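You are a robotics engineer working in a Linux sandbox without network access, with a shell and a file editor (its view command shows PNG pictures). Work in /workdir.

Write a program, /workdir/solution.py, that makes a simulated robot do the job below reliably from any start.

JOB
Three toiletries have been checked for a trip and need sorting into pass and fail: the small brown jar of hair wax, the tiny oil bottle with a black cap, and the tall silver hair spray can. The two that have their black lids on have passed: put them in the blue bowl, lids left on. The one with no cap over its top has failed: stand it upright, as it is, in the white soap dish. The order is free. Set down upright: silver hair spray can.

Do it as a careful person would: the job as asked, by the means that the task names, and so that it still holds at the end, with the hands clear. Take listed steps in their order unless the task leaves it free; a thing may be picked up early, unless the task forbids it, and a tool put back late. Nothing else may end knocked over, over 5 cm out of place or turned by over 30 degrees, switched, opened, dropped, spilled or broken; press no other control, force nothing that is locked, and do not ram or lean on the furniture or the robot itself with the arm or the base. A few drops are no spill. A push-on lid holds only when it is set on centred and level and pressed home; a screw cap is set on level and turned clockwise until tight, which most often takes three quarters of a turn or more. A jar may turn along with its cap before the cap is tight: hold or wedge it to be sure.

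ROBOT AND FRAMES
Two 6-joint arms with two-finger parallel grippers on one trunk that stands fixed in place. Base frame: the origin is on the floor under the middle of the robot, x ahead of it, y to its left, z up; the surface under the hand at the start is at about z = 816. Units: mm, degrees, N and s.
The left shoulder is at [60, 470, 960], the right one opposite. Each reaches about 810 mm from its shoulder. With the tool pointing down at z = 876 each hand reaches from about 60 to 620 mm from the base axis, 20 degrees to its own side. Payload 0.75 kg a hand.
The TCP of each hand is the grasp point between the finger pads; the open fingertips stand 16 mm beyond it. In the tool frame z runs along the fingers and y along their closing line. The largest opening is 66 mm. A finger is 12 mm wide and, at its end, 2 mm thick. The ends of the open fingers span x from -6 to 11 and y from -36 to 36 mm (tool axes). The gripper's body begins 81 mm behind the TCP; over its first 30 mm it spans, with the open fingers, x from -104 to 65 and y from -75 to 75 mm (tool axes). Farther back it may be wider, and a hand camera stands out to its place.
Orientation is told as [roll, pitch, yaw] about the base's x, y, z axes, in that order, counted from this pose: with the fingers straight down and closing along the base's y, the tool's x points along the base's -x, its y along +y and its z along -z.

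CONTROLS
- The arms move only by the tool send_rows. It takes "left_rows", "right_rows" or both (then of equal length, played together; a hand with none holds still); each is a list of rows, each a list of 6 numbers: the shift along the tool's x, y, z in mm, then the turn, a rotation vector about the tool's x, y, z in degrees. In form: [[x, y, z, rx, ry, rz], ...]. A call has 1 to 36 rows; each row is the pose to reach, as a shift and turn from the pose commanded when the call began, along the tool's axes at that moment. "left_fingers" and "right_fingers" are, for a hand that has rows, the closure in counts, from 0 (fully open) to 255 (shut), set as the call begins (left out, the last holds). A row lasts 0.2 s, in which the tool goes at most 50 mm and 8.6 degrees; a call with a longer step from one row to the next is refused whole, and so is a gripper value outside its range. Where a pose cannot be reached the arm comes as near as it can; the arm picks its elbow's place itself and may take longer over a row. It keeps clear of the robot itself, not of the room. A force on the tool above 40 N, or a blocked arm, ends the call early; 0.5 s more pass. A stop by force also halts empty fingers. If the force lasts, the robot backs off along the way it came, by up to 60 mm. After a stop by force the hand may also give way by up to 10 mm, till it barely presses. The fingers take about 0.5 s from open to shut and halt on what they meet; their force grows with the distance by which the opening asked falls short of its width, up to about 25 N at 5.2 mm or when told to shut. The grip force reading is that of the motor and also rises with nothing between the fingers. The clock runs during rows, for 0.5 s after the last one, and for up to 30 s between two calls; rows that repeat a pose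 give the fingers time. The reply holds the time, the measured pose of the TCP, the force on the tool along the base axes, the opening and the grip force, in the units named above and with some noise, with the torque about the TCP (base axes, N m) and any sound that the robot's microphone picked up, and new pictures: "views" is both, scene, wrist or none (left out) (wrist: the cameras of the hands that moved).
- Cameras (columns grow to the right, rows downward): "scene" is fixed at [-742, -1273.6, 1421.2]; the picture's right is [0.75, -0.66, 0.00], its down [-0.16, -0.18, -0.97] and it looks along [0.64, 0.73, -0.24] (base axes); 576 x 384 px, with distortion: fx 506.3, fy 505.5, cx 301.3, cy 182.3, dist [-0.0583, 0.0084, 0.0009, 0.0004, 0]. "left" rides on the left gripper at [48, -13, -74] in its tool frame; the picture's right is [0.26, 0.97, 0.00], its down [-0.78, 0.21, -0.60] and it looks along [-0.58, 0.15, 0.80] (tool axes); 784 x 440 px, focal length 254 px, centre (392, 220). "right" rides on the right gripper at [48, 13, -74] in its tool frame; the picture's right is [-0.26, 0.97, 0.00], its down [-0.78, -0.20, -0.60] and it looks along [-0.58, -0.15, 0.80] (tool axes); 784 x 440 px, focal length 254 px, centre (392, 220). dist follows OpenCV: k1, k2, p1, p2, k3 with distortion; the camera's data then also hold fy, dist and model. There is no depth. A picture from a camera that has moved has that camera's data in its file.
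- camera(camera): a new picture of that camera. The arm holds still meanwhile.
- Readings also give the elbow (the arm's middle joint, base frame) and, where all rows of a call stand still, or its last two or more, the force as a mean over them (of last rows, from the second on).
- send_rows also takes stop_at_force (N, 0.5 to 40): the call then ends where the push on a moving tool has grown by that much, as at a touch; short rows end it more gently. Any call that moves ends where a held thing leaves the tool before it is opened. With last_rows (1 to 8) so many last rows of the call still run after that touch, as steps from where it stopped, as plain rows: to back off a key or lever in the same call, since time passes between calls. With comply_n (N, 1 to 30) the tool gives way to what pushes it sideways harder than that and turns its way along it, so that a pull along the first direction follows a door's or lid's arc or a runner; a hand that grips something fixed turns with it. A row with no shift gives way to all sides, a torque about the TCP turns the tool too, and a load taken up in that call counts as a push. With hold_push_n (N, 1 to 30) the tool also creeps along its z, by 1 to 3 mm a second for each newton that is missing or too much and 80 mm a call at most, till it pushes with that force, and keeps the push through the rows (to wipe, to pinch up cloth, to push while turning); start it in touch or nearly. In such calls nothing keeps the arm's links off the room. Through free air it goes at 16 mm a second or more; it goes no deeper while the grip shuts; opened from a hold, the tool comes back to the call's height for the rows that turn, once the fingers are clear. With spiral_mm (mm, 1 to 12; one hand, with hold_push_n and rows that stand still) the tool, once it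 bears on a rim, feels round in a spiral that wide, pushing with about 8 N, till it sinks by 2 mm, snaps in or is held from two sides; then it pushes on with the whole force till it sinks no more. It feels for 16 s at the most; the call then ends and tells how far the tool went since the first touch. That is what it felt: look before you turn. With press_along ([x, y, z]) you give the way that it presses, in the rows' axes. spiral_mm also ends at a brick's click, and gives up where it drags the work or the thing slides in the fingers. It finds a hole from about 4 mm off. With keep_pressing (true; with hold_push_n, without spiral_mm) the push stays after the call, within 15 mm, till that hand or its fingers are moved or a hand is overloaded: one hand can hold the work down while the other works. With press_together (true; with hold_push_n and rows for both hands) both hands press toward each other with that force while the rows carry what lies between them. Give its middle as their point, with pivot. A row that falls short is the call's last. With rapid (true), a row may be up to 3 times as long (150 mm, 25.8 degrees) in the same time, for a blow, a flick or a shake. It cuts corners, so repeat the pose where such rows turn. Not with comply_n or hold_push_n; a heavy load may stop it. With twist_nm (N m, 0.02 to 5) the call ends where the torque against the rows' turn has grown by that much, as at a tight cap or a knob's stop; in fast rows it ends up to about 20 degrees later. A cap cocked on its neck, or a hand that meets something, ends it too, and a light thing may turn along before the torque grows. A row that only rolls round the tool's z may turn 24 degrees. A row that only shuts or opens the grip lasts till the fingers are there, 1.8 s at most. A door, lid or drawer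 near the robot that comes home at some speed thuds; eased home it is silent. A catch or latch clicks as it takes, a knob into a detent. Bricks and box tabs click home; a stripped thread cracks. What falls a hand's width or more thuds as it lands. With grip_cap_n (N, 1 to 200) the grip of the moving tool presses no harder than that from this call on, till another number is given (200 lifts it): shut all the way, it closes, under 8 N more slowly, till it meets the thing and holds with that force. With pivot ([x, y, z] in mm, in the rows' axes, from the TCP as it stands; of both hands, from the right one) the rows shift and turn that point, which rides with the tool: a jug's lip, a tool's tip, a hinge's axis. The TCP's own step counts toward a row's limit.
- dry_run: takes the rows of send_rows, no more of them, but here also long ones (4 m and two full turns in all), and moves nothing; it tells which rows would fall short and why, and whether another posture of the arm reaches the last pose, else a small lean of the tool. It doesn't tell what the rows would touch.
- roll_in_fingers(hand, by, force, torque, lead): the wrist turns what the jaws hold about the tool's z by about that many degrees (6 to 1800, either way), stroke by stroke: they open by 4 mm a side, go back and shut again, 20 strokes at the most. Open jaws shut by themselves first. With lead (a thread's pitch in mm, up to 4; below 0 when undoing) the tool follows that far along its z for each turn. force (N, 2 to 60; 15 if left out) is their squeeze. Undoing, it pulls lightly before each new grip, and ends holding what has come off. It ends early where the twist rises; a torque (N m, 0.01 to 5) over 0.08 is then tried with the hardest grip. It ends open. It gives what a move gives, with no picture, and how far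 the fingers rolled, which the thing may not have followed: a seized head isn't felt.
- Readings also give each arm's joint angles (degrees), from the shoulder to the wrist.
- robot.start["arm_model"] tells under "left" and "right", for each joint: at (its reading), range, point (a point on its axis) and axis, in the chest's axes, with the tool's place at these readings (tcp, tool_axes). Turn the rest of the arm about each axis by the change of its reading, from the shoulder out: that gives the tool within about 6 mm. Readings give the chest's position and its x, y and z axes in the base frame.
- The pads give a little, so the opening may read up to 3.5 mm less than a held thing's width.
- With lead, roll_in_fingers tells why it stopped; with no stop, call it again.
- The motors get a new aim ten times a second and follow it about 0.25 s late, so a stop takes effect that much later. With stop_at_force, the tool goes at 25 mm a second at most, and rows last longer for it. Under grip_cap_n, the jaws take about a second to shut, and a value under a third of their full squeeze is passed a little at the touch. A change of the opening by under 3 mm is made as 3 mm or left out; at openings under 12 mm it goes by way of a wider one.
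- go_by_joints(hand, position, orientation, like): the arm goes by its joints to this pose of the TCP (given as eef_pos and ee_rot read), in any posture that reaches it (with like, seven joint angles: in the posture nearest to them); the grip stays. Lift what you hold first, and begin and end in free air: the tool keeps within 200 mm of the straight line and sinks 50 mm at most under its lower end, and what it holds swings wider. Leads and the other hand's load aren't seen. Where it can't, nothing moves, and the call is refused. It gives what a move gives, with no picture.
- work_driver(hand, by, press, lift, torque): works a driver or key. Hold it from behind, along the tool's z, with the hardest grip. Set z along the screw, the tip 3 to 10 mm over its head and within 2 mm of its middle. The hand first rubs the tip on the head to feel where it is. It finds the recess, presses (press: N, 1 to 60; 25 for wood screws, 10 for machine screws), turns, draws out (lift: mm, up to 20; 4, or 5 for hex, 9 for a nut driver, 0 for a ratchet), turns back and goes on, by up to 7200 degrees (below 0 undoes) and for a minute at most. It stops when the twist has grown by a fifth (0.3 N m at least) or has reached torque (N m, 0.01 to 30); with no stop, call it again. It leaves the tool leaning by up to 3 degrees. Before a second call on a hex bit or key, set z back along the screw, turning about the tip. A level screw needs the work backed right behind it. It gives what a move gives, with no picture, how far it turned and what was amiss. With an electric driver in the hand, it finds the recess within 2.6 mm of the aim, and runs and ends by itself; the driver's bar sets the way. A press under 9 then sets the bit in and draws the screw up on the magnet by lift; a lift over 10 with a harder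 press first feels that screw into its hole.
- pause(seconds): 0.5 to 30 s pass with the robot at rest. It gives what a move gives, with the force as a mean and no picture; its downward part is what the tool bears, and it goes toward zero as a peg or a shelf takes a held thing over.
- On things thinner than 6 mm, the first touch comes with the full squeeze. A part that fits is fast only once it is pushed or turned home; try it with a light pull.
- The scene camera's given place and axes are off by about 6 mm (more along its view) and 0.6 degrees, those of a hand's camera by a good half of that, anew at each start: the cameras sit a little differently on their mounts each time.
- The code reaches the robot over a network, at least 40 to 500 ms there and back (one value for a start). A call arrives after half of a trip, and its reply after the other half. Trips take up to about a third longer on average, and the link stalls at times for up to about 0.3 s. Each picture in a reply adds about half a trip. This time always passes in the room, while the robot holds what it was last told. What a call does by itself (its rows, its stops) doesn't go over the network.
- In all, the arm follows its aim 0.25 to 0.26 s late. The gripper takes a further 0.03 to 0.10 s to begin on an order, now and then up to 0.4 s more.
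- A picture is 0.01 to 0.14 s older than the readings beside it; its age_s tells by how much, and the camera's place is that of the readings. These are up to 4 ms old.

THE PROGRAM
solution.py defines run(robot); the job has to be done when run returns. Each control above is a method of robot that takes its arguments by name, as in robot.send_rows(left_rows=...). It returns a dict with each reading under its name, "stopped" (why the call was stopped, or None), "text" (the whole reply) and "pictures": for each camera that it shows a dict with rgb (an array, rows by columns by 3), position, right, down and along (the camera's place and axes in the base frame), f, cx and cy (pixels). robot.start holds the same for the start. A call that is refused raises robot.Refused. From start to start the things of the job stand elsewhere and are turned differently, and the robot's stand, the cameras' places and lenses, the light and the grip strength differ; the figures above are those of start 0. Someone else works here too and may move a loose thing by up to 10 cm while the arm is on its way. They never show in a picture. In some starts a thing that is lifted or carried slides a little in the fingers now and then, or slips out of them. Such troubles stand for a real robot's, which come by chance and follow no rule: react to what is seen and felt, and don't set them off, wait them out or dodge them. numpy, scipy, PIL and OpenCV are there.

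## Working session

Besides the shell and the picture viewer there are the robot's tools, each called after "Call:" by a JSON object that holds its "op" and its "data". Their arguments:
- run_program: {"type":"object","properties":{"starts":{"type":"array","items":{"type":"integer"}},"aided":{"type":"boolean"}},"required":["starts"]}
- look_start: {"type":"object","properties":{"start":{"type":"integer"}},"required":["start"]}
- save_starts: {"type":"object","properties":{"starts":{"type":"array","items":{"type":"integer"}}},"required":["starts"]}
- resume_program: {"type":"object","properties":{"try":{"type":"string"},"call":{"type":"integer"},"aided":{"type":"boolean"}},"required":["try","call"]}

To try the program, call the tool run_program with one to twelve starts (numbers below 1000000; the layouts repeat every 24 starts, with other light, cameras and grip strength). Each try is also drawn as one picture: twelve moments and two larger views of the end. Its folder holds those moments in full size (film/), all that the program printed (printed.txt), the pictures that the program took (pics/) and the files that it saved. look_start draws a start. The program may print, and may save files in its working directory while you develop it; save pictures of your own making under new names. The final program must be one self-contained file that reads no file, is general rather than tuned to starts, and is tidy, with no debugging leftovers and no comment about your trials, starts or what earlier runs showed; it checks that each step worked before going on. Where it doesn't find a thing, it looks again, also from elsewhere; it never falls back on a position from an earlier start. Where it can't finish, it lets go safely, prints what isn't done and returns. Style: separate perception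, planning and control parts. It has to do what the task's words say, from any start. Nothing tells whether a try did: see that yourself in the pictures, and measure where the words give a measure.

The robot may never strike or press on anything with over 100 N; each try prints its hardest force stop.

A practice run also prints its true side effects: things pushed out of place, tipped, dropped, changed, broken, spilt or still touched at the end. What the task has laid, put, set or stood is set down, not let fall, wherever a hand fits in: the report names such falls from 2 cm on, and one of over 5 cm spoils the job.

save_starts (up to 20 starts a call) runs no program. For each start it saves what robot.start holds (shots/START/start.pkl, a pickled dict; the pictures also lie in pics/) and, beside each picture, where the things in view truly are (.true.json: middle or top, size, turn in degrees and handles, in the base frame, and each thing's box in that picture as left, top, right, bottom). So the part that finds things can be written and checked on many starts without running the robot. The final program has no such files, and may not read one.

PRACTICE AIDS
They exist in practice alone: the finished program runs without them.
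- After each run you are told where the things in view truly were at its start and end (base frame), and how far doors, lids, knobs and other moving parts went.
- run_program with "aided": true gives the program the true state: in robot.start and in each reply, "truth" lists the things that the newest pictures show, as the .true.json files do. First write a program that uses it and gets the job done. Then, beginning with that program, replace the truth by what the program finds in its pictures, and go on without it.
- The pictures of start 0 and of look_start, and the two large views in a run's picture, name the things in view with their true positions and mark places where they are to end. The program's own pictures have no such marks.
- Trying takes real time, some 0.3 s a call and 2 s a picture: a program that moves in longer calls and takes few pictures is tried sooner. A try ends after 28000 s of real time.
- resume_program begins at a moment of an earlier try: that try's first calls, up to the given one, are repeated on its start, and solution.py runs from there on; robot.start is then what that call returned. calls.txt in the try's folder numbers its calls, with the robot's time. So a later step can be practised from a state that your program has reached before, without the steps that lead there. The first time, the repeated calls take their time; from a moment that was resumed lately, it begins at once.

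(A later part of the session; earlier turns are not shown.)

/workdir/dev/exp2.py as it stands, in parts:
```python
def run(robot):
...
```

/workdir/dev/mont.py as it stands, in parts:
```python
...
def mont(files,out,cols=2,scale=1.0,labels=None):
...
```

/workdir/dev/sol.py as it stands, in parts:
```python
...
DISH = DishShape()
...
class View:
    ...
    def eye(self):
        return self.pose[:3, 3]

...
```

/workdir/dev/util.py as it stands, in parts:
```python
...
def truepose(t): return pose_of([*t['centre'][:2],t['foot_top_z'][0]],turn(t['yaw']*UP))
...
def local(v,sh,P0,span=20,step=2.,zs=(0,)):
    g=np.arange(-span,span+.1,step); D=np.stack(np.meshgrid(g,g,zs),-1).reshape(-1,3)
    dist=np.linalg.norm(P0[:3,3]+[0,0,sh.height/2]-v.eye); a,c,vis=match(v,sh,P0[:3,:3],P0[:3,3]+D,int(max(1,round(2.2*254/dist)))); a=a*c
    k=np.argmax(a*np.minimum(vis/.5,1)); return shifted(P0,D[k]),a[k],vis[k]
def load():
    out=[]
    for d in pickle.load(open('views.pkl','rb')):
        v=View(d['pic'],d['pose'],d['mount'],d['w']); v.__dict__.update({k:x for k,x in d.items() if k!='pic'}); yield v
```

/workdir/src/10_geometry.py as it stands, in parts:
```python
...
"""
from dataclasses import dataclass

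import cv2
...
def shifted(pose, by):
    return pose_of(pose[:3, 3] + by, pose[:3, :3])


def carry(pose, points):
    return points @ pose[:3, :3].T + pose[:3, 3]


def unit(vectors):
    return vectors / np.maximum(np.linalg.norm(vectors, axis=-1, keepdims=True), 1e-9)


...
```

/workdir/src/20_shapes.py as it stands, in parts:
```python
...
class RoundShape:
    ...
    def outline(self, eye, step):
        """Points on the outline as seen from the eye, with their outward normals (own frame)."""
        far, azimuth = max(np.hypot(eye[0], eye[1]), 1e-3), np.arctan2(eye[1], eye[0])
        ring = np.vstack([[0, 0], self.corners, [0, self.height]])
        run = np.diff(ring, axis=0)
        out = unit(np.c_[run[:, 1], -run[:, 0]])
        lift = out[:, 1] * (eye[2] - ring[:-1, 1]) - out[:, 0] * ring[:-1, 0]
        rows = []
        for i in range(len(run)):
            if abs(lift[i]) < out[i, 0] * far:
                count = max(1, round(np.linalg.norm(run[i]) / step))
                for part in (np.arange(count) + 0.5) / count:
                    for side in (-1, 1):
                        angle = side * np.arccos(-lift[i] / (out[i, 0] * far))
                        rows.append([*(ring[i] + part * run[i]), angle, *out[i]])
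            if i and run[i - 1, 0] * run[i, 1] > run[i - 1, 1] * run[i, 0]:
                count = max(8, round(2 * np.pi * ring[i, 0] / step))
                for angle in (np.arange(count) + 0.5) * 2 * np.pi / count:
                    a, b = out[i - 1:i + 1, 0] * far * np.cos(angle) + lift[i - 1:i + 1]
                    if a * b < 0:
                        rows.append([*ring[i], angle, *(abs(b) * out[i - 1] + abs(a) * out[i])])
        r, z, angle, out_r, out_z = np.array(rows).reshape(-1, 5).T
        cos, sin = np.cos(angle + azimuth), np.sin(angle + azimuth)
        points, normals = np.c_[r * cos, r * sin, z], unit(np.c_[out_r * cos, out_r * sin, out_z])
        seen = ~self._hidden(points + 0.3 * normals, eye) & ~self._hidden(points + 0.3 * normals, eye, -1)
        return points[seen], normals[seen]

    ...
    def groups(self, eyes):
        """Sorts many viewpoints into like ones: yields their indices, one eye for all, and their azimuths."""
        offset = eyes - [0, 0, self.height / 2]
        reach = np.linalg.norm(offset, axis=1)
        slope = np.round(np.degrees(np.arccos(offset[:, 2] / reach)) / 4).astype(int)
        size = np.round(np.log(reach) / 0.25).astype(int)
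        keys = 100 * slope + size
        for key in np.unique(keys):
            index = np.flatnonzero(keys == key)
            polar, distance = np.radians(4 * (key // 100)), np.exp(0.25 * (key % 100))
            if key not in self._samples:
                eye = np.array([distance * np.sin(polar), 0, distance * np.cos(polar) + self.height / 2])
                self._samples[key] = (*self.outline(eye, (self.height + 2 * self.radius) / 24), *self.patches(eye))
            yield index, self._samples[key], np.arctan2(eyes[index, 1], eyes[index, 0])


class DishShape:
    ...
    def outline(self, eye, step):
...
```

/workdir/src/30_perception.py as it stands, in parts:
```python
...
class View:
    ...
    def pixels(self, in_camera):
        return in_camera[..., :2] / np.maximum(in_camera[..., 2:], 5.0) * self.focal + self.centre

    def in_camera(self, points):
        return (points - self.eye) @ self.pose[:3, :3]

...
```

```bash
cd /workdir && cat src/30_perception.py src/40_kinematics.py
```

```text
# ---------------------------------------------------------------- perception

DIRECTIONS = 16
FINGER_EDGE = np.array([[14.4, 44.5, -10.0], [8.6, 33.3, 17.3], [-1.4, 33.0, 16.6], [-10.5, 35.4, -10.0]])
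FINGER_BACK = np.array([[-27.0, 39.8, -60.0], [-22.0, 38.0, -85.0], [5.0, 85.0, -85.0], [16.0, 86.0, -52.0],
                        [15.0, 72.0, -33.0], [17.5, 51.0, -24.0]])
FULL_OPENING = 66.0


def sample(image, pixels):
    """The image's values at these (column, row) places, interpolated."""
    flat = pixels.reshape(-1, pixels.shape[-2], 2).astype(np.float32)
    values = cv2.remap(image, flat, None, cv2.INTER_LINEAR, borderMode=cv2.BORDER_REPLICATE)
    return values.reshape(pixels.shape[:-1] + image.shape[2:])


def blurred(image, sigma):
    return cv2.GaussianBlur(image, (0, 0), sigma)


class View:
    """A hand camera's picture with the camera's pose, and the cues that are drawn from it."""

    def __init__(self, picture, pose, mount, opening):
        self.rgb = np.asarray(picture["rgb"], np.uint8)
        self.focal = picture["f"]
        self.centre = np.array([picture["cx"], picture["cy"]]) - 0.5
        self.pose = pose
        self.free = self._free_of_fingers(mount, opening)
        smooth = blurred(self.rgb.astype(np.float32), 1.0)
        grey = smooth.mean(axis=2)
        bright = self.free & (grey >= np.median(grey[self.free]))
        self.white = np.median(smooth[bright], axis=0)
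        self.tones = self._tones(self.rgb.astype(np.float32) / self.white)
        self.colours = self._colours(blurred(self.tones, 1.3))
        self._cues = {}

    @property
    def eye(self):
        return self.pose[:3, 3]

    def pixels(self, in_camera):
        return in_camera[..., :2] / np.maximum(in_camera[..., 2:], 5.0) * self.focal + self.centre

    def in_camera(self, points):
        return (points - self.eye) @ self.pose[:3, :3]

    def rays(self, pixels):
        return np.c_[(pixels - self.centre) / self.focal, np.ones(len(pixels))] @ self.pose[:3, :3].T

    def cells(self, in_camera):
        """The rows and columns of these points, and whether the picture shows these places."""
        pixels = self.pixels(in_camera)
        column = np.clip(pixels[..., 0] + 0.5, 0, self.free.shape[1] - 1).astype(np.intp)
        row = np.clip(pixels[..., 1] + 0.5, 0, self.free.shape[0] - 1).astype(np.intp)
        return row, column, self.free[row, column] & (in_camera[..., 2] > 20)

    def shows(self, points):
        return self.cells(self.in_camera(points))[2]

    def _free_of_fingers(self, mount, opening):
        covered = np.zeros(self.rgb.shape[:2], np.uint8)
        for side in (-1, 1):
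            corners = (np.vstack([FINGER_EDGE, FINGER_BACK]) + [0, (opening - FULL_OPENING) / 2, 0]) * [1, side, 1]
            outline = self.pixels(carry(np.linalg.inv(mount), corners))
            cv2.fillPoly(covered, [np.round(outline).astype(np.int32)], 1)
        covered[[0, -1]] = covered[:, [0, -1]] = 1
        return cv2.dilate(covered, np.ones((7, 7), np.uint8)) == 0

    @staticmethod
    def _tones(balanced):
        """Lightness, redness and blueness on a log scale; all are zero on the white counter."""
        red, green, blue = np.moveaxis(np.log((balanced + 0.15) / 1.15), 2, 0)
        return np.dstack([(red + green + blue) / 3, red - green, blue - (red + green) / 2]).astype(np.float32)

    @staticmethod
    def _colours(tones):
        light, red, blue = np.moveaxis(tones, 2, 0)
        plain = ramp(np.hypot(red, blue), 0.11, 0.06)
        return {"black": ramp(light, -0.35, -0.6) * ramp(np.hypot(red, blue), 0.2, 0.12),
                "warm": ramp(red - blue, 0.04, 0.12) * ramp(light, 0.05, -0.05),
                "blue": ramp(blue - red, 0.1, 0.2) * ramp(light, -0.9, -0.6),
                "grey": plain * ramp(light, -0.95, -0.7) * ramp(light, 0.05, -0.1),
                "pale": plain * ramp(light, -0.6, -0.35),
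                "ground": np.maximum(plain * ramp(light, -0.55, -0.35), ramp(blue - red, 0.1, 0.2))}

    def cue(self, kind, slack):
        """For each direction, how surely a sharp edge (or bright ridge) lies within slack pixels."""
        if (kind, slack) not in self._cues:
            strength, normal = self._edges() if kind == "edge" else self._ridges()
            strength = np.where(self.free, strength ** 2 / (1 + strength ** 2), 0).astype(np.float32)
            window = cv2.getStructuringElement(cv2.MORPH_ELLIPSE, (2 * slack + 1, 2 * slack + 1))
            layers = []
            for k in range(DIRECTIONS):
                agreement = ramp(np.cos(2 * (normal - np.float32(np.pi * k / DIRECTIONS))), 0.72, 0.92)
                layers.append(cv2.dilate((255 * strength * agreement).astype(np.uint8), window))
            self._cues[kind, slack] = np.array(layers)
        return self._cues[kind, slack]

    def _edges(self):
        def slopes(sigma):
            smooth = blurred(self.tones, sigma)
            dx, dy = (cv2.Sobel(smooth, -1, a, 1 - a, scale=1 / 8) for a in (1, 0))
            xx, yy, xy = (dx * dx).sum(2), (dy * dy).sum(2), (dx * dy).sum(2)
            return np.sqrt(xx + yy), 0.5 * np.arctan2(2 * xy, xx - yy)
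        (fine, normal), (broad, _) = slopes(1.1), slopes(3.0)
        return np.maximum(fine - broad, 0) / 0.011, normal

    def _ridges(self):
        smooth = blurred(self.tones[..., 0], 1.7)
        xx, yy, xy = (-cv2.Sobel(smooth, -1, a, b) for a, b in ((2, 0), (0, 2), (1, 1)))
        normal = 0.5 * np.arctan2(2 * xy, xx - yy)
        pixels, across = np.indices(normal.shape)[::-1].transpose(1, 2, 0), np.dstack([np.cos(normal), np.sin(normal)])
        light = blurred(self.tones[..., 0], 1.0)
        beside = np.maximum(sample(light, pixels + 3.5 * across), sample(light, pixels - 3.5 * across))
        return np.maximum(light - beside, 0) / 0.018, normal

    def trace(self, kind, pixels, normals, reach):
        """From each pixel along its normal: the way to the likeliest edge or ridge, and its weight."""
        offsets = np.arange(-2 * reach - 5, 2 * reach + 5.01, 0.5)
        across = pixels[:, None] + offsets[:, None] * normals[:, None]
        along = normals[:, None, ::-1] * [1, -1]
        profile = np.mean([sample(self.tones, across + k * along) for k in (-2, -1, 0, 1, 2)], axis=0)
        if kind == "ridge":
            light = ndimage.gaussian_filter1d(profile[..., 0], 2.0, axis=1)
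            crest = light - np.maximum(np.roll(light, 7, axis=1), np.roll(light, -7, axis=1))
            crest = ndimage.maximum_filter1d(crest, 3, axis=1)
            strength = np.maximum(-ndimage.gaussian_filter1d(light, 2.0, axis=1, order=2), 0) * 4 / 0.006
            strength *= ramp(crest, 0.0, 0.015)
        else:
            slope = ndimage.gaussian_filter1d(np.exp(profile), 1.6, axis=1, order=1) * 2
            strength = np.maximum(slope[..., 0], 0) / 0.06 if kind == "dark" else np.linalg.norm(slope, axis=2) / 0.02
        left, middle, right = strength[:, :-2], strength[:, 1:-1], strength[:, 2:]
        peaks = np.where((middle >= left) & (middle > right), middle, 0)
        best = np.argmax(np.sqrt(peaks) * np.exp(-0.5 * (offsets[1:-1] / reach) ** 2), axis=1)[:, None]
        a, b, c, peak = (np.take_along_axis(v, best, 1)[:, 0] for v in (left, middle, right, peaks))
        way = offsets[1 + best[:, 0]] + np.clip(0.25 * (a - c) / np.minimum(a - 2 * b + c, -1e-6), -0.25, 0.25)
        return way, peak ** 2 / (1 + peak ** 2)


def fit_outline(view, outline, kind, pose, spread, pivot, reaches, start=None):
    """Moves a pose till its outline lies on the picture's edges; gives it with the share that does.

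    spread: how far the given pose may be off, as three shifts and three turns about the pivot.
    """
    change, share = np.zeros(6), 0.0
    if start is not None:
        change[:3] = start[:3, 3] - pose[:3, 3]
    centre = carry(pose, pivot)

    def moved():
        return shifted(turn_about(centre, turn(change[3:])) @ pose, change[:3])

    for reach in reaches:
        now = moved()
        points, normals = outline(carry(np.linalg.inv(now), view.eye))
        points, normals = carry(now, points), normals @ now[:3, :3].T
        shown = view.shows(points) if kind != "dark" else np.ones(len(points), bool)
        if shown.sum() < 12:
            return now, 0.0
        points, normals = points[shown], normals[shown]
        seen, across = view.in_camera(points), normals @ view.pose[:3, :3]
        way, weight = view.trace(kind, view.pixels(seen), unit(across[:, :2]), reach)
        gain = normals * (view.focal / seen[:, 2] / np.linalg.norm(across[:, :2], axis=1))[:, None]
        slopes = np.c_[gain, np.radians(np.cross(points - centre - change[:3], gain))]
        step = np.zeros(6)
        for _ in range(4):
            trust = weight / (1 + ((way - slopes @ step) / (0.5 * reach)) ** 2) ** 2 * min(1, 60 / len(way))
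            stiffness = np.diag(1 / np.square(spread))
            step = np.linalg.solve((slopes.T * trust) @ slopes + stiffness, slopes.T @ (trust * way) - stiffness @ change)
        change += step
        share = np.mean(weight * (np.abs(way - slopes @ step) < 1.2))
    return moved(), share


def measure_mount(view, mount):
    """The camera's true pose in the tool frame, from the outline of the open fingertips; or None."""
    parts = np.linspace(0.1, 0.9, 12)[:, None]
    edges = [(FINGER_EDGE[i] * [1, side, 1], FINGER_EDGE[i + 1] * [1, side, 1], side) for side in (-1, 1) for i in range(3)]
    points = np.vstack([a + parts * (b - a) for a, b, _ in edges])
    tangents = np.repeat([side * (b - a) for a, b, side in edges], len(parts), axis=0)

    def outline(eye):
        return points, unit(np.cross(tangents, eye - points))

    tool = view.pose @ np.linalg.inv(mount)
    steps = np.arange(-12, 12.1, 1.0)
    shifts = np.stack(np.meshgrid(steps, steps, steps), -1).reshape(-1, 3)
    seen = view.in_camera(carry(tool, points)[::2] + shifts[:, None])
    normals = unit((outline(mount[:3, 3])[1][::2] @ mount[:3, :3])[:, :2])
    outside, inside = (sample(view.tones[..., 0].copy(), view.pixels(seen) + k * normals) for k in (2.5, -2.5))
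    start = shifted(tool, shifts[np.clip(outside - inside, -0.5, 0.5).sum(axis=1).argmax()])
    found, share = fit_outline(view, outline, "dark", tool, [4, 4, 4, 0.2, 0.2, 0.2], mount[:3, 3], (3, 2, 1.5, 1), start)
    return np.linalg.inv(found) @ view.pose if share > 0.7 else None


def straight_lines(view):
    """The picture's straight lines, each as the normal of its plane through the eye, and their weights."""
    found = cv2.createLineSegmentDetector().detect(cv2.cvtColor(view.rgb, cv2.COLOR_RGB2GRAY))[0]
    ends = np.zeros((0, 2, 2)) if found is None else found.reshape(-1, 2, 2)
    length = np.linalg.norm(ends[:, 0] - ends[:, 1], axis=1)
    column, row = ends.mean(axis=1).astype(int).T
    keep = (length > 20) & view.free[row.clip(0, view.free.shape[0] - 1), column.clip(0, view.free.shape[1] - 1)]
    return unit(np.cross(view.rays(ends[keep, 0]), view.rays(ends[keep, 1]))), length[keep] / 40


def vote_attitude(planes, weights, covariance, span):
    """The turn, of up to span degrees about each axis, that brings most lines onto the room's axes."""
    steps = np.linspace(-span, span, 2 * int(max(span / 0.8, 4)) + 1)
    turns = np.stack(np.meshgrid(steps, steps, steps), -1).reshape(-1, 3)
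    misses = np.degrees(np.abs(turn(turns).astype(np.float32) @ planes.T.astype(np.float32)).min(axis=1))
    cost = 0.25 * ((turns @ np.linalg.inv(covariance)) * turns).sum(axis=1)
    return turns[np.argmax(np.exp(-0.5 * (misses / 0.7) ** 2) @ np.sqrt(weights) - cost)]


def measure_attitude(view, covariance):
    """The turn that the room's lines call for in the view's attitude, and the information behind it."""
    planes, weights = straight_lines(view)
    best, prior = vote_attitude(planes, weights, covariance, 2.5), np.linalg.inv(covariance)
    for tolerance in (0.8, 0.6, 0.5, 0.4, 0.4):
        turned = planes @ turn(best).T
        axis = np.abs(turned).argmin(axis=1)
        miss, slopes = np.degrees(turned[np.arange(len(axis)), axis]), np.cross(turned, np.eye(3)[axis])
        trust = np.exp(-0.5 * (miss / tolerance) ** 2) * weights / 0.6 ** 2
        information = (slopes.T * trust) @ slopes
        best = best - np.linalg.solve(information + prior, slopes.T @ (trust * miss) + prior @ best)
    return best, information


def match(view, shape, rotation, places, slack):
    """For the shape at each of these places: how well edges and colours agree, and how much is in view."""
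    edges, colour, in_view = np.zeros(len(places)), np.ones(len(places)), np.zeros(len(places))
    cue = view.cue(shape.cue, slack)
    origins = view.in_camera(places).astype(np.float32)
    axes = (rotation.T @ view.pose[:3, :3]).astype(np.float32)
    for index, (points, normals, patches, names), azimuth in shape.groups((view.eye - places) @ rotation):
        if not len(points) or not len(patches):
            continue
        cos, sin = (f(azimuth)[:, None].astype(np.float32) for f in (np.cos, np.sin))
        frames = np.stack([cos * axes[0] + sin * axes[1], cos * axes[1] - sin * axes[0], np.ones_like(cos) * axes[2]], 1)
        row, column, shown = view.cells(points.astype(np.float32) @ frames + origins[index, None])
        across = normals.astype(np.float32) @ frames
        direction = np.rint(np.arctan2(across[..., 1], across[..., 0]) * (DIRECTIONS / np.pi)).astype(np.intp) % DIRECTIONS
        edges[index] = (cue[direction, row, column] * shown).sum(axis=1) / 255 / np.maximum(shown.sum(axis=1), 1)
        in_view[index] = shown.mean(axis=1)
        row, column, shown = view.cells(patches.astype(np.float32) @ frames + origins[index, None])
        for name in set(names):
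            own = np.array(names) == name
            votes = (view.colours[name][row[:, own], column[:, own]] * shown[:, own]).sum(axis=1)
            colour[index] *= ramp((votes + 0.3) / (shown[:, own].sum(axis=1) + 0.6), -0.2, 0.7)
    return edges, colour, in_view


@dataclass
class Sighting:
    pose: np.ndarray
    quality: float
    in_view: float

    @property
    def worth(self):
        return self.quality * ramp(self.in_view, 0.0, 0.7) ** 0.5


def slack_at(view, point, tolerance):
    return int(np.clip(round(tolerance * view.focal / np.linalg.norm(point - view.eye)), 1, 7))


def grounded(view, shape, places):
    """For each place, how surely the counter (or the bowl) shows around it."""
    around = [(shape.radius + 14) * level(heading) for heading in range(0, 360, 45)]
    row, column, shown = view.cells(view.in_camera(places[:, None] * [1, 1, 0] + [0, 0, COUNTER_Z] + around))
    votes = (view.colours["ground"][row, column] * shown).sum(axis=1)
    return ramp((votes + 0.5) / (shown.sum(axis=1) + 1), 0.0, 0.45)


def refine(view, shape, pose, spread, start=None):
    """Fits the shape to the picture from a near guess."""
    middle = np.array([0, 0, shape.height / 2])
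    distance = np.linalg.norm(carry(pose, middle) - view.eye)
    step = max(2.0, distance / 130, shape.radius / 16)
    reach = float(np.clip(600 / distance, 2, 5))
    pose, share = fit_outline(view, lambda eye: shape.outline(eye, step), shape.cue, pose, spread, middle,
                              (reach, 0.7 * reach, 1.5, 1.0), start)
    edges, colour, in_view = match(view, shape, pose[:3, :3], pose[None, :3, 3], slack_at(view, pose[:3, 3], 1.5))
    return Sighting(pose, np.sqrt(share * edges[0]) * colour[0], in_view[0])


def search(view, shape, centre, span, rotations, step=4.0, heights=(0,), keep=5, spread=(20, 20, 10, 0.3, 0.3, 5)):
    """Sightings of the shape within span (x, y) of the centre, the best first."""
    axes = [np.arange(-(reach // step), reach // step + 1) * step for reach in span]
    places = centre + np.stack(np.meshgrid(*axes, heights), -1).reshape(-1, 3)
    places = places[np.any([view.shows(places + z * UP) for z in (0, shape.height / 2, shape.height)], axis=0)]
    if not len(places):
        return []
    slack = slack_at(view, places[np.linalg.norm(places - centre, axis=1).argmin()] + shape.height / 2 * UP, 0.65 * step)
    scores = []
    for rotation in rotations:
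        edges, colour, in_view = match(view, shape, rotation, places, slack)
        scores.append(edges * colour * ramp(in_view, 0.15, 0.7) ** 0.5)
    best, scores = np.argmax(scores, axis=0), np.max(scores, axis=0) * grounded(view, shape, places)
    sightings = []
    while len(sightings) < keep and scores.max() > 0.25:
        i = scores.argmax()
        sighting = refine(view, shape, pose_of(places[i], rotations[best[i]]), spread)
        sighting.quality *= grounded(view, shape, sighting.pose[None, :3, 3])[0]
        sightings.append(sighting)
        scores[np.linalg.norm(places - places[i], axis=1) < 3.5 * step] = 0
    return sorted(sightings, key=lambda sighting: -sighting.worth)


# ---------------------------------------------------------------- planning

class Linkage:
    """An arm's geometry. Its angles: swing, upper arm's rise, elbow bend, forearm roll, wrist bend, tool roll."""

    def __init__(self, model, chest):
        points, readings, ranges = (np.array(model[key], float) for key in ("point", "at", "range"))
        shoulder, elbow, wrist = points[[1, 3, 5]]
        self.shoulder = carry(chest, shoulder)
        self.upper, self.fore, self.hand = (np.linalg.norm(b - a) for a, b in
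                                            ((shoulder, elbow), (elbow, wrist), (wrist, np.array(model["tcp"]))))
        rise = np.degrees(np.arcsin((elbow - shoulder)[2] / self.upper))
        bend = np.degrees(np.arccos(unit(elbow - shoulder) @ unit(wrist - elbow)))
        self.low = np.array([-110, rise + readings[1] - ranges[1, 1], 12, -100, 10, ranges[6, 0] + 15])
        self.high = np.array([110, 150, bend - readings[3] + ranges[3, 1], 100, ranges[5, 1], ranges[6, 1] - 15])

    def angles(self, pose):
        to_wrist = pose[:3, 3] - self.hand * pose[:3, 2] - self.shoulder
        swing = np.arctan2(to_wrist[1], to_wrist[0])
        bend = np.arccos(np.clip((to_wrist @ to_wrist - self.upper ** 2 - self.fore ** 2) / (2 * self.upper * self.fore), -1, 1))
        rise = (np.arctan2(to_wrist[2], np.hypot(*to_wrist[:2]))
                + np.arctan2(self.fore * np.sin(bend), self.upper + self.fore * np.cos(bend)))
        own = self._forearm(swing, rise - bend).T @ pose[:3, :3]
        roll, wrist = np.arctan2(own[1, 2], own[0, 2]), np.arccos(np.clip(own[2, 2], -1, 1))
        return np.degrees([swing, rise, bend, roll, wrist, np.arctan2(own[2, 1], -own[2, 0])])

    def pose(self, angles):
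        swing, rise, bend = np.radians(angles[:3])
        forearm = self._forearm(swing, rise - bend)
        rotation = forearm @ Rotation.from_euler("ZYZ", angles[3:], degrees=True).as_matrix()
        position = self.upper * self._forearm(swing, rise)[:, 2] + self.fore * forearm[:, 2] + self.hand * rotation[:, 2]
        return pose_of(self.shoulder + position, rotation)

    def axes(self, angles):
        """The turn of the tool for one degree at each joint, as columns."""
        rotation = self.pose(angles)[:3, :3]
        return np.array([rotvec_of(self.pose(angles + step)[:3, :3] @ rotation.T) for step in np.eye(6)]).T

    @staticmethod
    def _forearm(swing, rise):
        """Axes of a link: x below it, y to its left, z along it."""
        (c, s), (cr, sr) = (np.cos(swing), np.sin(swing)), (np.cos(rise), np.sin(rise))
        return np.array([[c * sr, -s, c * cr], [s * sr, c, s * cr], [-cr, 0, sr]])

    def leeway(self, pose):
        """Degrees left to the nearest limit of a joint; below zero the pose is out of reach."""
        angles = self.angles(pose)
        return min((angles - self.low).min(), (self.high - angles).min())
```

```bash
cd /workdir && cat dev/util.py dev/build.py dev/a10.py dev/exp_base.py dev/mont.py dev/a7.py
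```

```text
from sol import *
import pickle, json, time
from mont import mont
np.set_printoptions(precision=1,suppress=True,linewidth=200)
WR=np.array([0,0,-200.])
NAMES={JAR:'hair wax tin',BOTTLE:'oil dropper bottle',CAN:'hair spray can',BOWL:'small plastic bowl',DISH:'soap dish'}
def readpose(rep,h): return pose_of(rep[h+'_eef_pos'],Rotation.from_euler('xyz',rep[h+'_ee_rot'],degrees=True).as_matrix()@FINGERS_DOWN)
def campose(p): return pose_of(p['position'],np.c_[p['right'],p['down'],p['along']])
def truepose(t): return pose_of([*t['centre'][:2],t['foot_top_z'][0]],turn(t['yaw']*UP))
def draw(im,view,shape,pose,col=(0,0,255),k=1,off=(0,0),step=2):
    pts,_=shape.outline(carry(np.linalg.inv(pose),view.eye),step)
    for u in view.pixels(view.in_camera(carry(pose,pts))):
        u=(u-off+.5)*k-.5
        if np.abs(u).max()<5000: cv2.circle(im,tuple(np.round(u).astype(int)),0 if k<2 else 1,col,-1)

SIG=np.array([1.2,1,1,3.,1.8,2.2])
def views_of(log):
    st0=log[0][2]; last=None; items=[]
    for tag,cmd,rep in log:
        if 'clock' not in rep: rep={**last,**rep}
        last=rep
        items+=[(tag,h,p,readpose(rep,h),rep[h+'_gripper_width']) for h,p in rep['pictures'].items() if h!='scene']
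    for hand in HANDS:
        K=Linkage(st0['arm_model'][hand],pose_of(st0['chest position'])); its=[i for i in items if i[1]==hand]
        tag,h,p,T,w=its[0]; M=np.linalg.inv(T)@campose(p); M=measure_mount(View(p,T@M,M,w),M)
        P=np.diag(SIG**2); ls=[straight_lines(View(p,T@M,M,w)) for tag,h,p,T,w in its[1:3]]
        J=K.axes(K.angles(its[2][3])); w0=vote_attitude(np.vstack([l[0] for l in ls]),np.concatenate([l[1] for l in ls]),J@P@J.T,12)
        d=P@J.T@np.linalg.solve(J@P@J.T,w0)
        for tag,h,p,T,w in its[1:]:
            q=K.angles(T); T1=K.pose(q+d); J=K.axes(q+d); Pw=J@P@J.T+.35**2*np.eye(3)
            v=View(p,T1@M,M,w); r,H=measure_attitude(v,Pw); Rt=turn(r)@T1[:3,:3]
            d=d+P@J.T@np.linalg.solve(Pw,r); P=P-P@J.T@H@np.linalg.inv(np.eye(3)+Pw@H)@J@P
            T2=K.pose(q+d); v.tool=T2@turn_about(WR,T2[:3,:3].T@Rt); v.pose=v.tool@M
            v.tag=tag;v.h=h;v.r=r;v.d=d;v.q=q;v.K=K;v.mount=M;v.w=w
            yield v
def local(v,sh,P0,span=20,step=2.,zs=(0,)):
    g=np.arange(-span,span+.1,step); D=np.stack(np.meshgrid(g,g,zs),-1).reshape(-1,3)
    dist=np.linalg.norm(P0[:3,3]+[0,0,sh.height/2]-v.eye); a,c,vis=match(v,sh,P0[:3,:3],P0[:3,3]+D,int(max(1,round(2.2*254/dist)))); a=a*c
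    k=np.argmax(a*np.minimum(vis/.5,1)); return shifted(P0,D[k]),a[k],vis[k]
def load():
    out=[]
    for d in pickle.load(open('views.pkl','rb')):
        v=View(d['pic'],d['pose'],d['mount'],d['w']); v.__dict__.update({k:x for k,x in d.items() if k!='pic'}); yield v
import glob,sys
src=''.join(open(f).read() for f in sorted(glob.glob('/workdir/src/*.py'))).rstrip()+'\n'
open('/workdir/dev/sol.py','w').write(src)
if len(sys.argv)>1:
    extra=''.join(open('/workdir/dev/'+f).read() for f in sys.argv[1:] if f!='final')
    open('/workdir/solution.py','w').write(src+extra)
from util import *
import sys
np.set_printoptions(precision=2)
S={sh.name:[[],[]] for sh in NAMES}; bad=[]
for v in load():
    for sh,n in NAMES.items():
        P0=truepose(v.TR[n]); R=search(v,sh,np.array([400,40,816.]),(230,460),[turn(y*UP) for y in sh.yaws])
        vis=match(v,sh,P0[:3,:3],P0[None,:3,3],1)[2][0]; dist=np.linalg.norm(P0[:3,3]-v.eye)
        t=[r for r in R if apart(r.pose,P0)<32]; f=[r for r in R if apart(r.pose,P0)>=32]
        if vis>.6 and dist<600:
            S[sh.name][0].append(t[0].worth if t else 0)
            if not t or t[0].worth<.55: bad.append((t[0].worth if t else 0,'miss',v,sh,t[0].pose if t else P0))
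        S[sh.name][1].append(f[0].worth if f else 0)
        if f and f[0].worth>.5: bad.append((f[0].worth,'false',v,sh,f[0].pose))
for n,(t,f) in S.items(): print(n,len(t),'true',np.sort(t)[:8],np.median(t).round(2),'false',np.sort(f)[::-1][:8])
ims=[];labs=[]
for w,kind,v,sh,P in sorted(bad,key=lambda b:(b[1],-b[0]))[:40]:
    u=v.pixels(v.in_camera(carry(P,np.array([0,0,sh.height/2])))); c=np.clip(u,[75,75],[784-75,440-75]).astype(int)
    im=v.rgb[...,::-1].copy(); draw(im,v,sh,P,step=5); ims.append(im[c[1]-75:c[1]+75,c[0]-75:c[0]+75]); labs.append(f'{kind[0]}{w:.2f} {sh.name[-4:]} {v.run[9:]}{v.tag[:4]}')
if ims: mont(ims,'../view/a.png',8,1.25,labs)
import numpy as np, pickle, time, os
from scipy.spatial.transform import Rotation as Rot
R0=np.diag([-1.,1,-1])
def rpy(r): return Rot.from_euler('xyz',r,degrees=True).as_matrix()@R0
def ori(head,lean,spin=0):
    return Rot.from_euler('z',head,degrees=True).as_matrix()@Rot.from_euler('y',-lean,degrees=True).as_matrix()@R0@Rot.from_euler('z',spin,degrees=True).as_matrix()
class Rig:
    def __init__(s,robot):
        s.r=robot; s.last=robot.start; s.log=[]
        s.cmd={h:s.pose(h) for h in('left','right')}
        s.truth={}
        s.note(robot.start,'start')
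    def pose(s,h): return np.array(s.last[h+'_eef_pos'],float),rpy(s.last[h+'_ee_rot'])
    def note(s,rep,tag):
        s.last=rep
        tr=rep.get('truth') or []
        if isinstance(tr,dict): tr=sum([v if isinstance(v,list) else v.get('things',[]) for v in tr.values()],[])
        for t in tr:
            if 'centre' in t: s.truth[t['name']]=t
        s.log.append((tag,{h:(c[0].copy(),c[1].copy()) for h,c in s.cmd.items()},dict(rep)))
    def move(s,h,p,R,step=30,turn=6,hold=1,tag='',**kw):
        p0,Rc=s.cmd[h]; p=np.array(p,float)
        d=Rc.T@(p-p0); w=Rot.from_matrix(Rc.T@R).as_rotvec(degrees=True)
        n=int(max(1,np.ceil(np.linalg.norm(d)/step),np.ceil(np.linalg.norm(w)/turn)))
        rows=[list(np.r_[d,w]*min(1,(i+1)/n)) for i in range(n+hold)]
        if 'fingers' in kw: kw[h+'_fingers']=kw.pop('fingers')
        rep=s.r.send_rows(**{h+'_rows':rows},**kw)
        s.cmd[h]=(p,R); s.note(rep,tag)
        q,Q=s.pose(h)
        print(tag,h,'t',rep['clock'],'err',np.round(q-p,1),np.round(Rot.from_matrix(Q@R.T).as_rotvec(degrees=True),1),'F',rep[h+'_force'],'w',rep[h+'_gripper_width'],rep[h+'_grip_force'],'q',rep[h+'_joint angles'],rep['stopped'])
        return rep
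    def save(s): pickle.dump(s.log,open('log.pkl','wb'))
import cv2,sys,numpy as np
def mont(files,out,cols=2,scale=1.0,labels=None):
    ims=[]
    for i,f in enumerate(files):
        im=cv2.imread(f) if isinstance(f,str) else f.copy()
        if scale!=1: im=cv2.resize(im,None,fx=scale,fy=scale,interpolation=cv2.INTER_AREA if scale<1 else cv2.INTER_CUBIC)
        lab=labels[i] if labels else (f.split('/')[-1] if isinstance(f,str) else str(i))
        cv2.putText(im,lab,(4,im.shape[0]-6),0,0.5,(0,255,255),1); ims.append(im)
    H=max(i.shape[0] for i in ims); W=max(i.shape[1] for i in ims)
    ims=[cv2.copyMakeBorder(i,0,H-i.shape[0],0,W-i.shape[1],0) for i in ims]
    while len(ims)%cols: ims.append(np.zeros_like(ims[0]))
    cv2.imwrite(out,np.vstack([np.hstack(ims[r:r+cols]) for r in range(0,len(ims),cols)]))
if __name__=='__main__': mont(sys.argv[4:],sys.argv[1],int(sys.argv[2]),float(sys.argv[3]))
from util import *
import glob
from scipy.optimize import least_squares
out=[];DD=[]
for f in sorted(glob.glob('../runs/00[34]*/log.pkl')):
    L=pickle.load(open(f,'rb')); TR={}
    for l in L:
        for t in l[2].get('truth',[]):
            if 'centre' in t: TR[t['name']]=t
    V=list(views_of(L))
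    for v in V:
        v.fits={}
        for sh,n in NAMES.items():
            P0=truepose(TR[n])
            if np.linalg.norm(P0[:3,3]-v.eye)>520: continue
            P,a,vis=local(v,sh,P0,24,3,(-16,-8,0,8,16))
            if vis<.6 or a<.4: continue
            P,share=fit_outline(v,lambda e:sh.outline(e,3),sh.cue,P,[15,15,15,.3,.3,2],np.array([0,0,sh.height/2]),(3,2,1.5,1))
            if share>.45: v.fits[sh.name]=(P,P0,a,share)
        out.append(dict(pic=dict(rgb=v.rgb,f=v.focal,cx=392,cy=220),pose=v.pose,mount=v.mount,w=v.w,TR=TR,tag=v.tag,h=v.h,run=f.split('/')[2],fits=v.fits))
    for h in HANDS:
        W=[v for v in V if v.h==h and v.fits]
        def res(d):
            r=[]
            for v in W:
                C=v.K.pose(v.q+d)@v.mount; e=np.median([x[1][:3,3]-x[0][:3,3] for x in v.fits.values()],0)
                r+=[*(rotvec_of(C[:3,:3]@v.pose[:3,:3].T)/.3),*((C[:3,3]-v.eye-e)/2.5)]
            return np.r_[r,d/5]
        s=least_squares(res,W[-1].d,loss='soft_l1'); R=s.fun[:-6].reshape(-1,6); DD.append(s.x)
        E=np.array([x[0][:3,3]-x[1][:3,3] for v in W for x in v.fits.values()])
        print(f.split('/')[2],h,'ekf',W[-1].d,'true',s.x,'rms',np.sqrt((R[:,:3]**2).mean()).round(1)*.3,(np.sqrt((R[:,3:]**2).mean())*2.5).round(1),'objerr',E.mean(0),E.std(0),'innov',np.array([np.abs(v.r).max() for v in V if v.h==h]))
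print(np.mean(DD,0),np.std(DD,0))
pickle.dump(out,open('views.pkl','wb'))
```

View /workdir/start0/pics/000_scene.png

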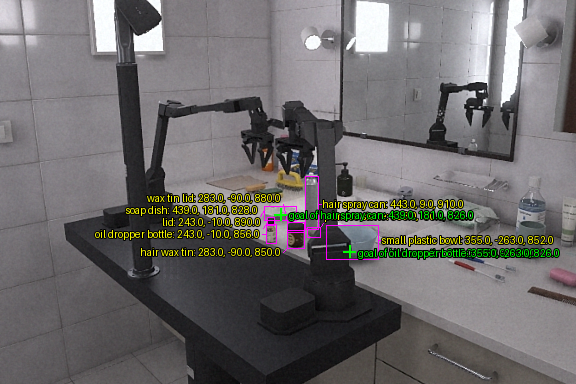

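```bash
cd /workdir && ls runs/004_start0 runs/004_start0/pics && cat dev/exp2.py && cd dev && python3 mont.py ../view/a.png 2 1.0 $(ls ../runs/004_start0/pics/*_left.png ../runs/004_start0/pics/*_right.png | sort | head -8)
```

```text
runs/004_start0:
calls.txt
film
film.png
log.pkl
pics
printed.txt
solution.py

runs/004_start0/pics:
000_left.json
000_left.png
000_right.json
000_right.png
000_scene.json
000_scene.png
001_left.json
001_left.png
002_right.json
002_right.png
003_left.json
003_left.png
005_right.json
005_right.png
007_left.json
007_left.png
009_left.json
009_left.png
012_left.json
012_left.png
014_left.json
014_left.png
019_right.json
019_right.png
020_right.json
020_right.png
024_right.json
024_right.png
026_right.json
026_right.png
030_right.json
030_right.png
def run(robot):
    g=Rig(robot)
    V=dict(views='wrist')
    def look(h,tag):
        rep=robot.camera(camera=h); g.note(rep,tag); return rep
    g.move('left',[270,270,1180],ori(0,-3),tag='A',**V)
    g.move('right',[270,-160,1180],ori(0,-3),tag='A',**V)
    g.move('left',[320,260,1165],ori(0,17),tag='B',**V)
    g.move('right',[320,-150,1165],ori(0,17),tag='B',**V)
    T={k:np.array(v['centre']) for k,v in g.truth.items()}
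    can,dish,jar,bot,bowl=[T[k] for k in('hair spray can','soap dish','hair wax tin','oil dropper bottle','small plastic bowl')]
    g.move('right',[290,-330,1130],ori(30,0),tag='park')
    hd=np.degrees(np.arctan2(can[1]-470,can[0]-60))
    R=ori(hd,20)
    for back in (140,85,140):
        g.move('left',np.r_[can[:2],965]-back*R[:,2],R,tag='can%d'%back,fingers=0,**(V if back<100 or 'can85' not in [l[0] for l in g.log] else {}))
    hd=np.degrees(np.arctan2(dish[1]-470,dish[0]-60))
    R=ori(hd,0); u=np.array([np.cos(np.radians(hd)),np.sin(np.radians(hd)),0])
    g.move('left',np.r_[dish[:2],1090]-20*u,R,tag='dishhigh')
    g.move('left',np.r_[dish[:2],1060]-20*u,R,tag='dish',**V)
    if np.linalg.norm((can-dish)[:2])>165:
        g.move('left',np.r_[dish[:2],950]-15*u,R,tag='dishlow',**V)
        g.move('left',np.r_[dish[:2],1090]-20*u,R,tag='dishhigh')
    g.move('left',[300,420,1130],ori(0,0),tag='park')
    for name,o in(('jar',jar),('bot',bot)):
        if name=='bot' and np.linalg.norm((can-o)[:2])<150: continue
        hd=np.degrees(np.arctan2(o[1]+470,o[0]-60)); R=ori(hd,25)
        for back in (230,130,75,230):
            if back<100 and np.linalg.norm((can-o)[:2])<150: continue
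            g.move('right',np.r_[o[:2],865]-back*R[:,2],R,tag=name+str(back),**(V if back<200 else {}))
    hd=np.degrees(np.arctan2(bowl[1]+470,bowl[0]-60))
    R=ori(hd,15); g.move('right',np.r_[bowl[:2],850]-200*R[:,2],R,tag='bowl')
    rep=look('right','bowl'); print(rep.keys(),rep['text'])
    g.save()
```

View /workdir/view/a.png

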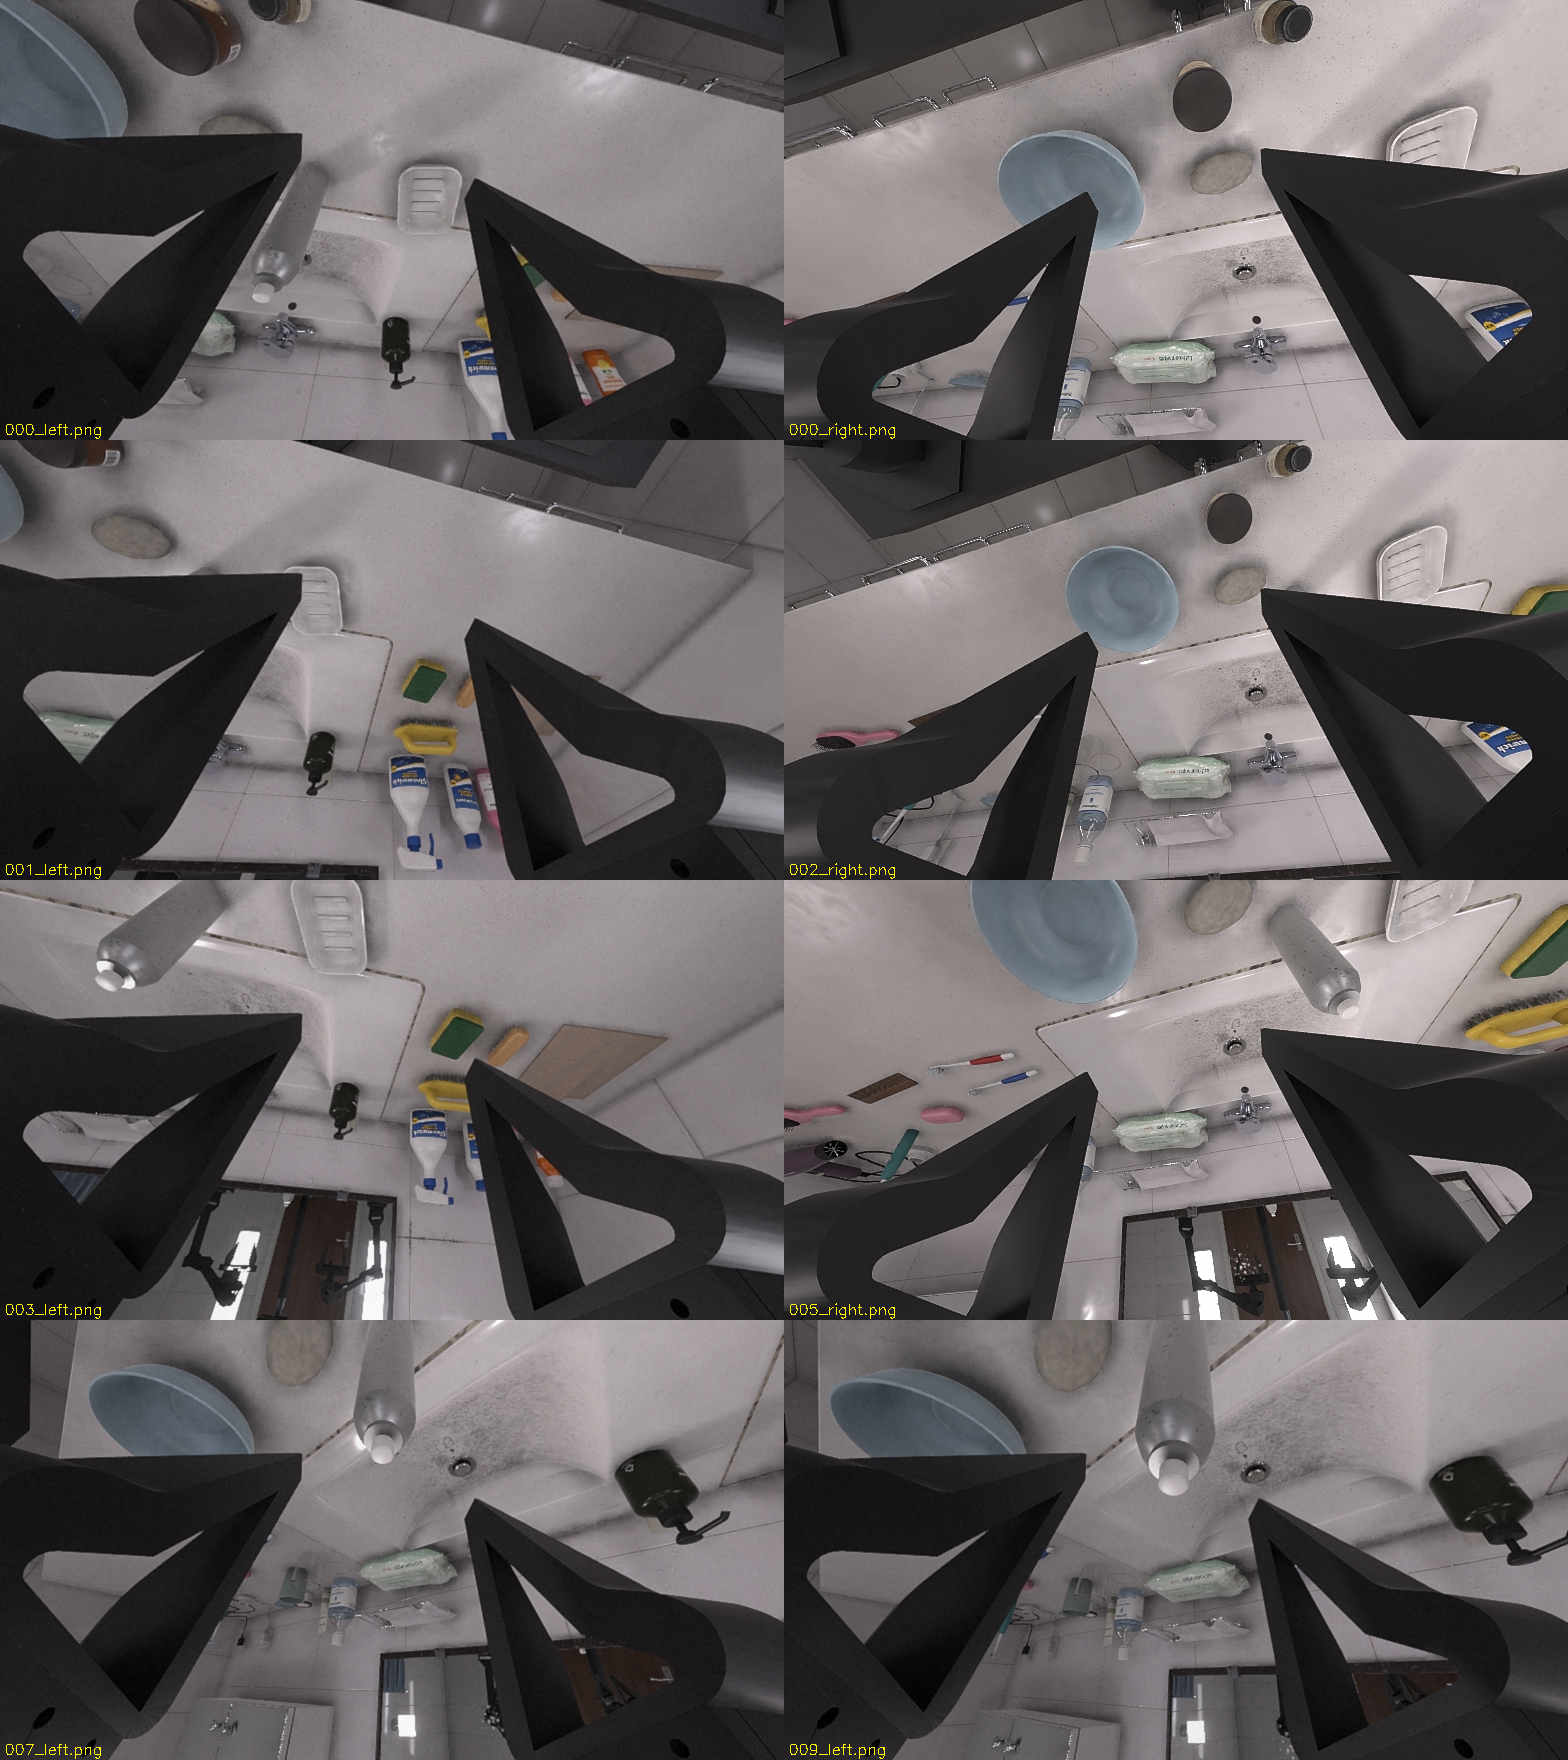

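```bash
cd /workdir && git mv 2>/dev/null; mv src/40_kinematics.py src/15_linkage.py && python3 - <<'EOF'
import re
p='/workdir/src/15_linkage.py'; s=open(p).read()
s=s.replace("""

# ---------------------------------------------------------------- planning

class Linkage""","""

class Linkage""")
open(p,'w').write(s)

p='/workdir/src/10_geometry.py'; s=open(p).read()
s=s.replace("from dataclasses import dataclass\n","import copy\nfrom dataclasses import dataclass\n")
s=s.replace('''def carry(pose, points):''','''def backed(tool, by):
    """The tool's pose drawn back along its fingers."""
    return shifted(tool, -by * tool[:3, 2])


def carry(pose, points):''')
open(p,'w').write(s)

p='/workdir/src/20_shapes.py'; s=open(p).read()
s=s.replace('''                count = max(1, round(np.linalg.norm(run[i]) / step))
                for part in (np.arange(count) + 0.5) / count:
                    for side in (-1, 1):
                        angle = side * np.arccos(-lift[i] / (out[i, 0] * far))
                        rows.append([*(ring[i] + part * run[i]), angle, *out[i]])
''','''                angle = np.arccos(-lift[i] / (out[i, 0] * far))
                a, b = (np.array([r * np.cos(angle) - far, r * np.sin(angle), z - eye[2]]) for r, z in ring[i:i + 2])
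                count = round(np.linalg.norm(np.cross(unit(a + b), b - a)) / step + 0.3)
                for part in (np.arange(count) + 0.5) / max(count, 1):
                    rows += [[*(ring[i] + part * run[i]), side * angle, *out[i]] for side in (-1, 1)]
''')
s=s.replace("self.outline(eye, (self.height + 2 * self.radius) / 24)","self.outline(eye, self.radius / 5)")
open(p,'w').write(s)
EOF
python3 dev/build.py && cd dev && time python3 a10.py
```

```text
hair wax jar 46 true [0.56 0.58 0.67 0.69 0.71 0.72 0.73 0.75] 0.84 false [0.38 0.37 0.35 0.34 0.32 0.32 0.31 0.29]
oil bottle 33 true [0.   0.   0.19 0.23 0.53 0.62 0.65 0.66] 0.75 false [0.44 0.43 0.43 0.42 0.42 0.41 0.41 0.41]
hair spray can 57 true [0.57 0.6  0.64 0.64 0.65 0.66 0.68 0.69] 0.78 false [0.68 0.67 0.52 0.5  0.5  0.49 0.48 0.48]
blue bowl 25 true [0.66 0.67 0.7  0.71 0.72 0.73 0.73 0.74] 0.79 false [0.42 0.4  0.38 0.38 0.37 0.37 0.37 0.37]
soap dish 44 true [0.37 0.41 0.44 0.44 0.45 0.48 0.5  0.53] 0.62 false [0.51 0.46 0.45 0.43 0.42 0.41 0.41 0.41]
real	3m15.860s
user	3m8.168s
sys	0m5.357s
```

View /workdir/view/a.png

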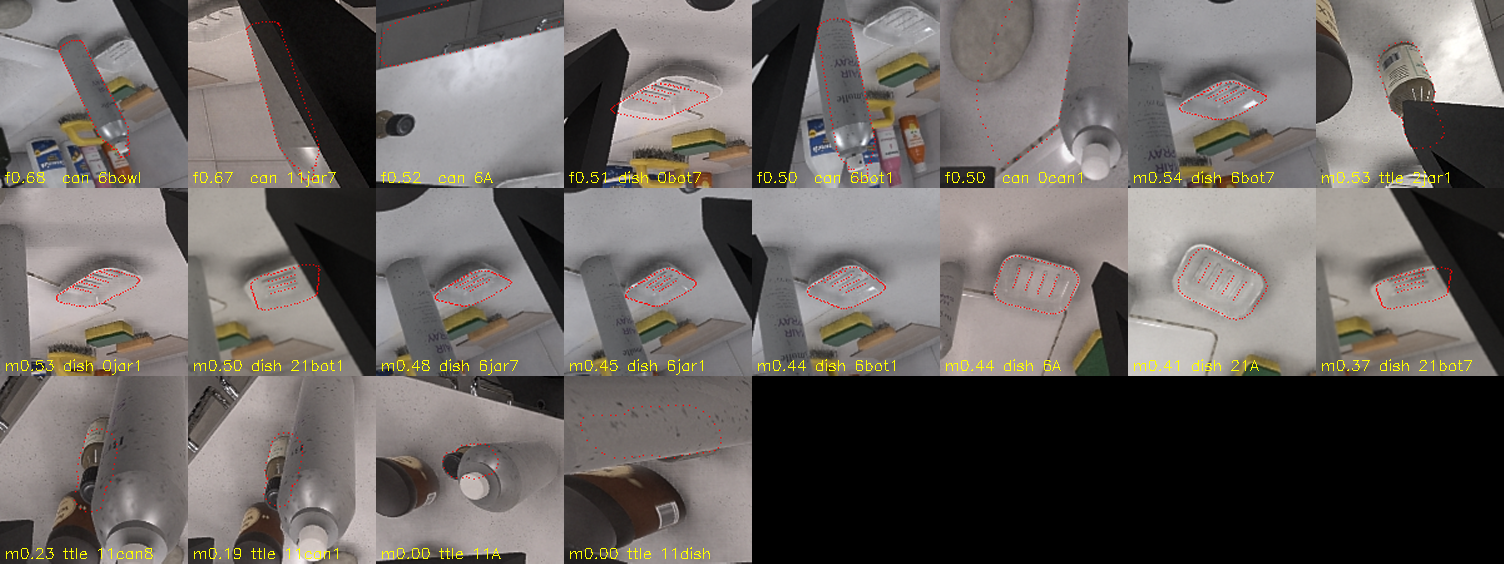

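```bash
cd /workdir/dev && cat > a11.py <<'EOF'
from util import *
ims=[];labs=[]
for v in load():
    if v.h!='left' or v.tag not in('A','dish','dishlow'): continue
    P0=truepose(v.TR['soap dish']); P,a,vis=local(v,DISH,P0,24,3,(-16,-8,0,8,16))
    if vis<.7: continue
    d=np.linalg.norm(P[:3,3]-v.eye); r=int(85*254/d)
    u=v.pixels(v.in_camera(P[:3,3]+[0,0,20])); c=np.clip(u,[r,r],[784-r,440-r]).astype(int)
    im=v.rgb[c[1]-r:c[1]+r,c[0]-r:c[0]+r,::-1].astype(float); m=np.median(im)
    im=np.clip((im-m)*2.2+130,0,255).astype(np.uint8)
    ims.append(cv2.resize(im,(300,300),interpolation=cv2.INTER_CUBIC)); labs.append(f'{v.run[9:]}{v.tag} {a:.2f}')
mont(ims[:15],'../view/a.png',5,1,labs)
EOF
python3 a11.py
```

```text
(no output)
```

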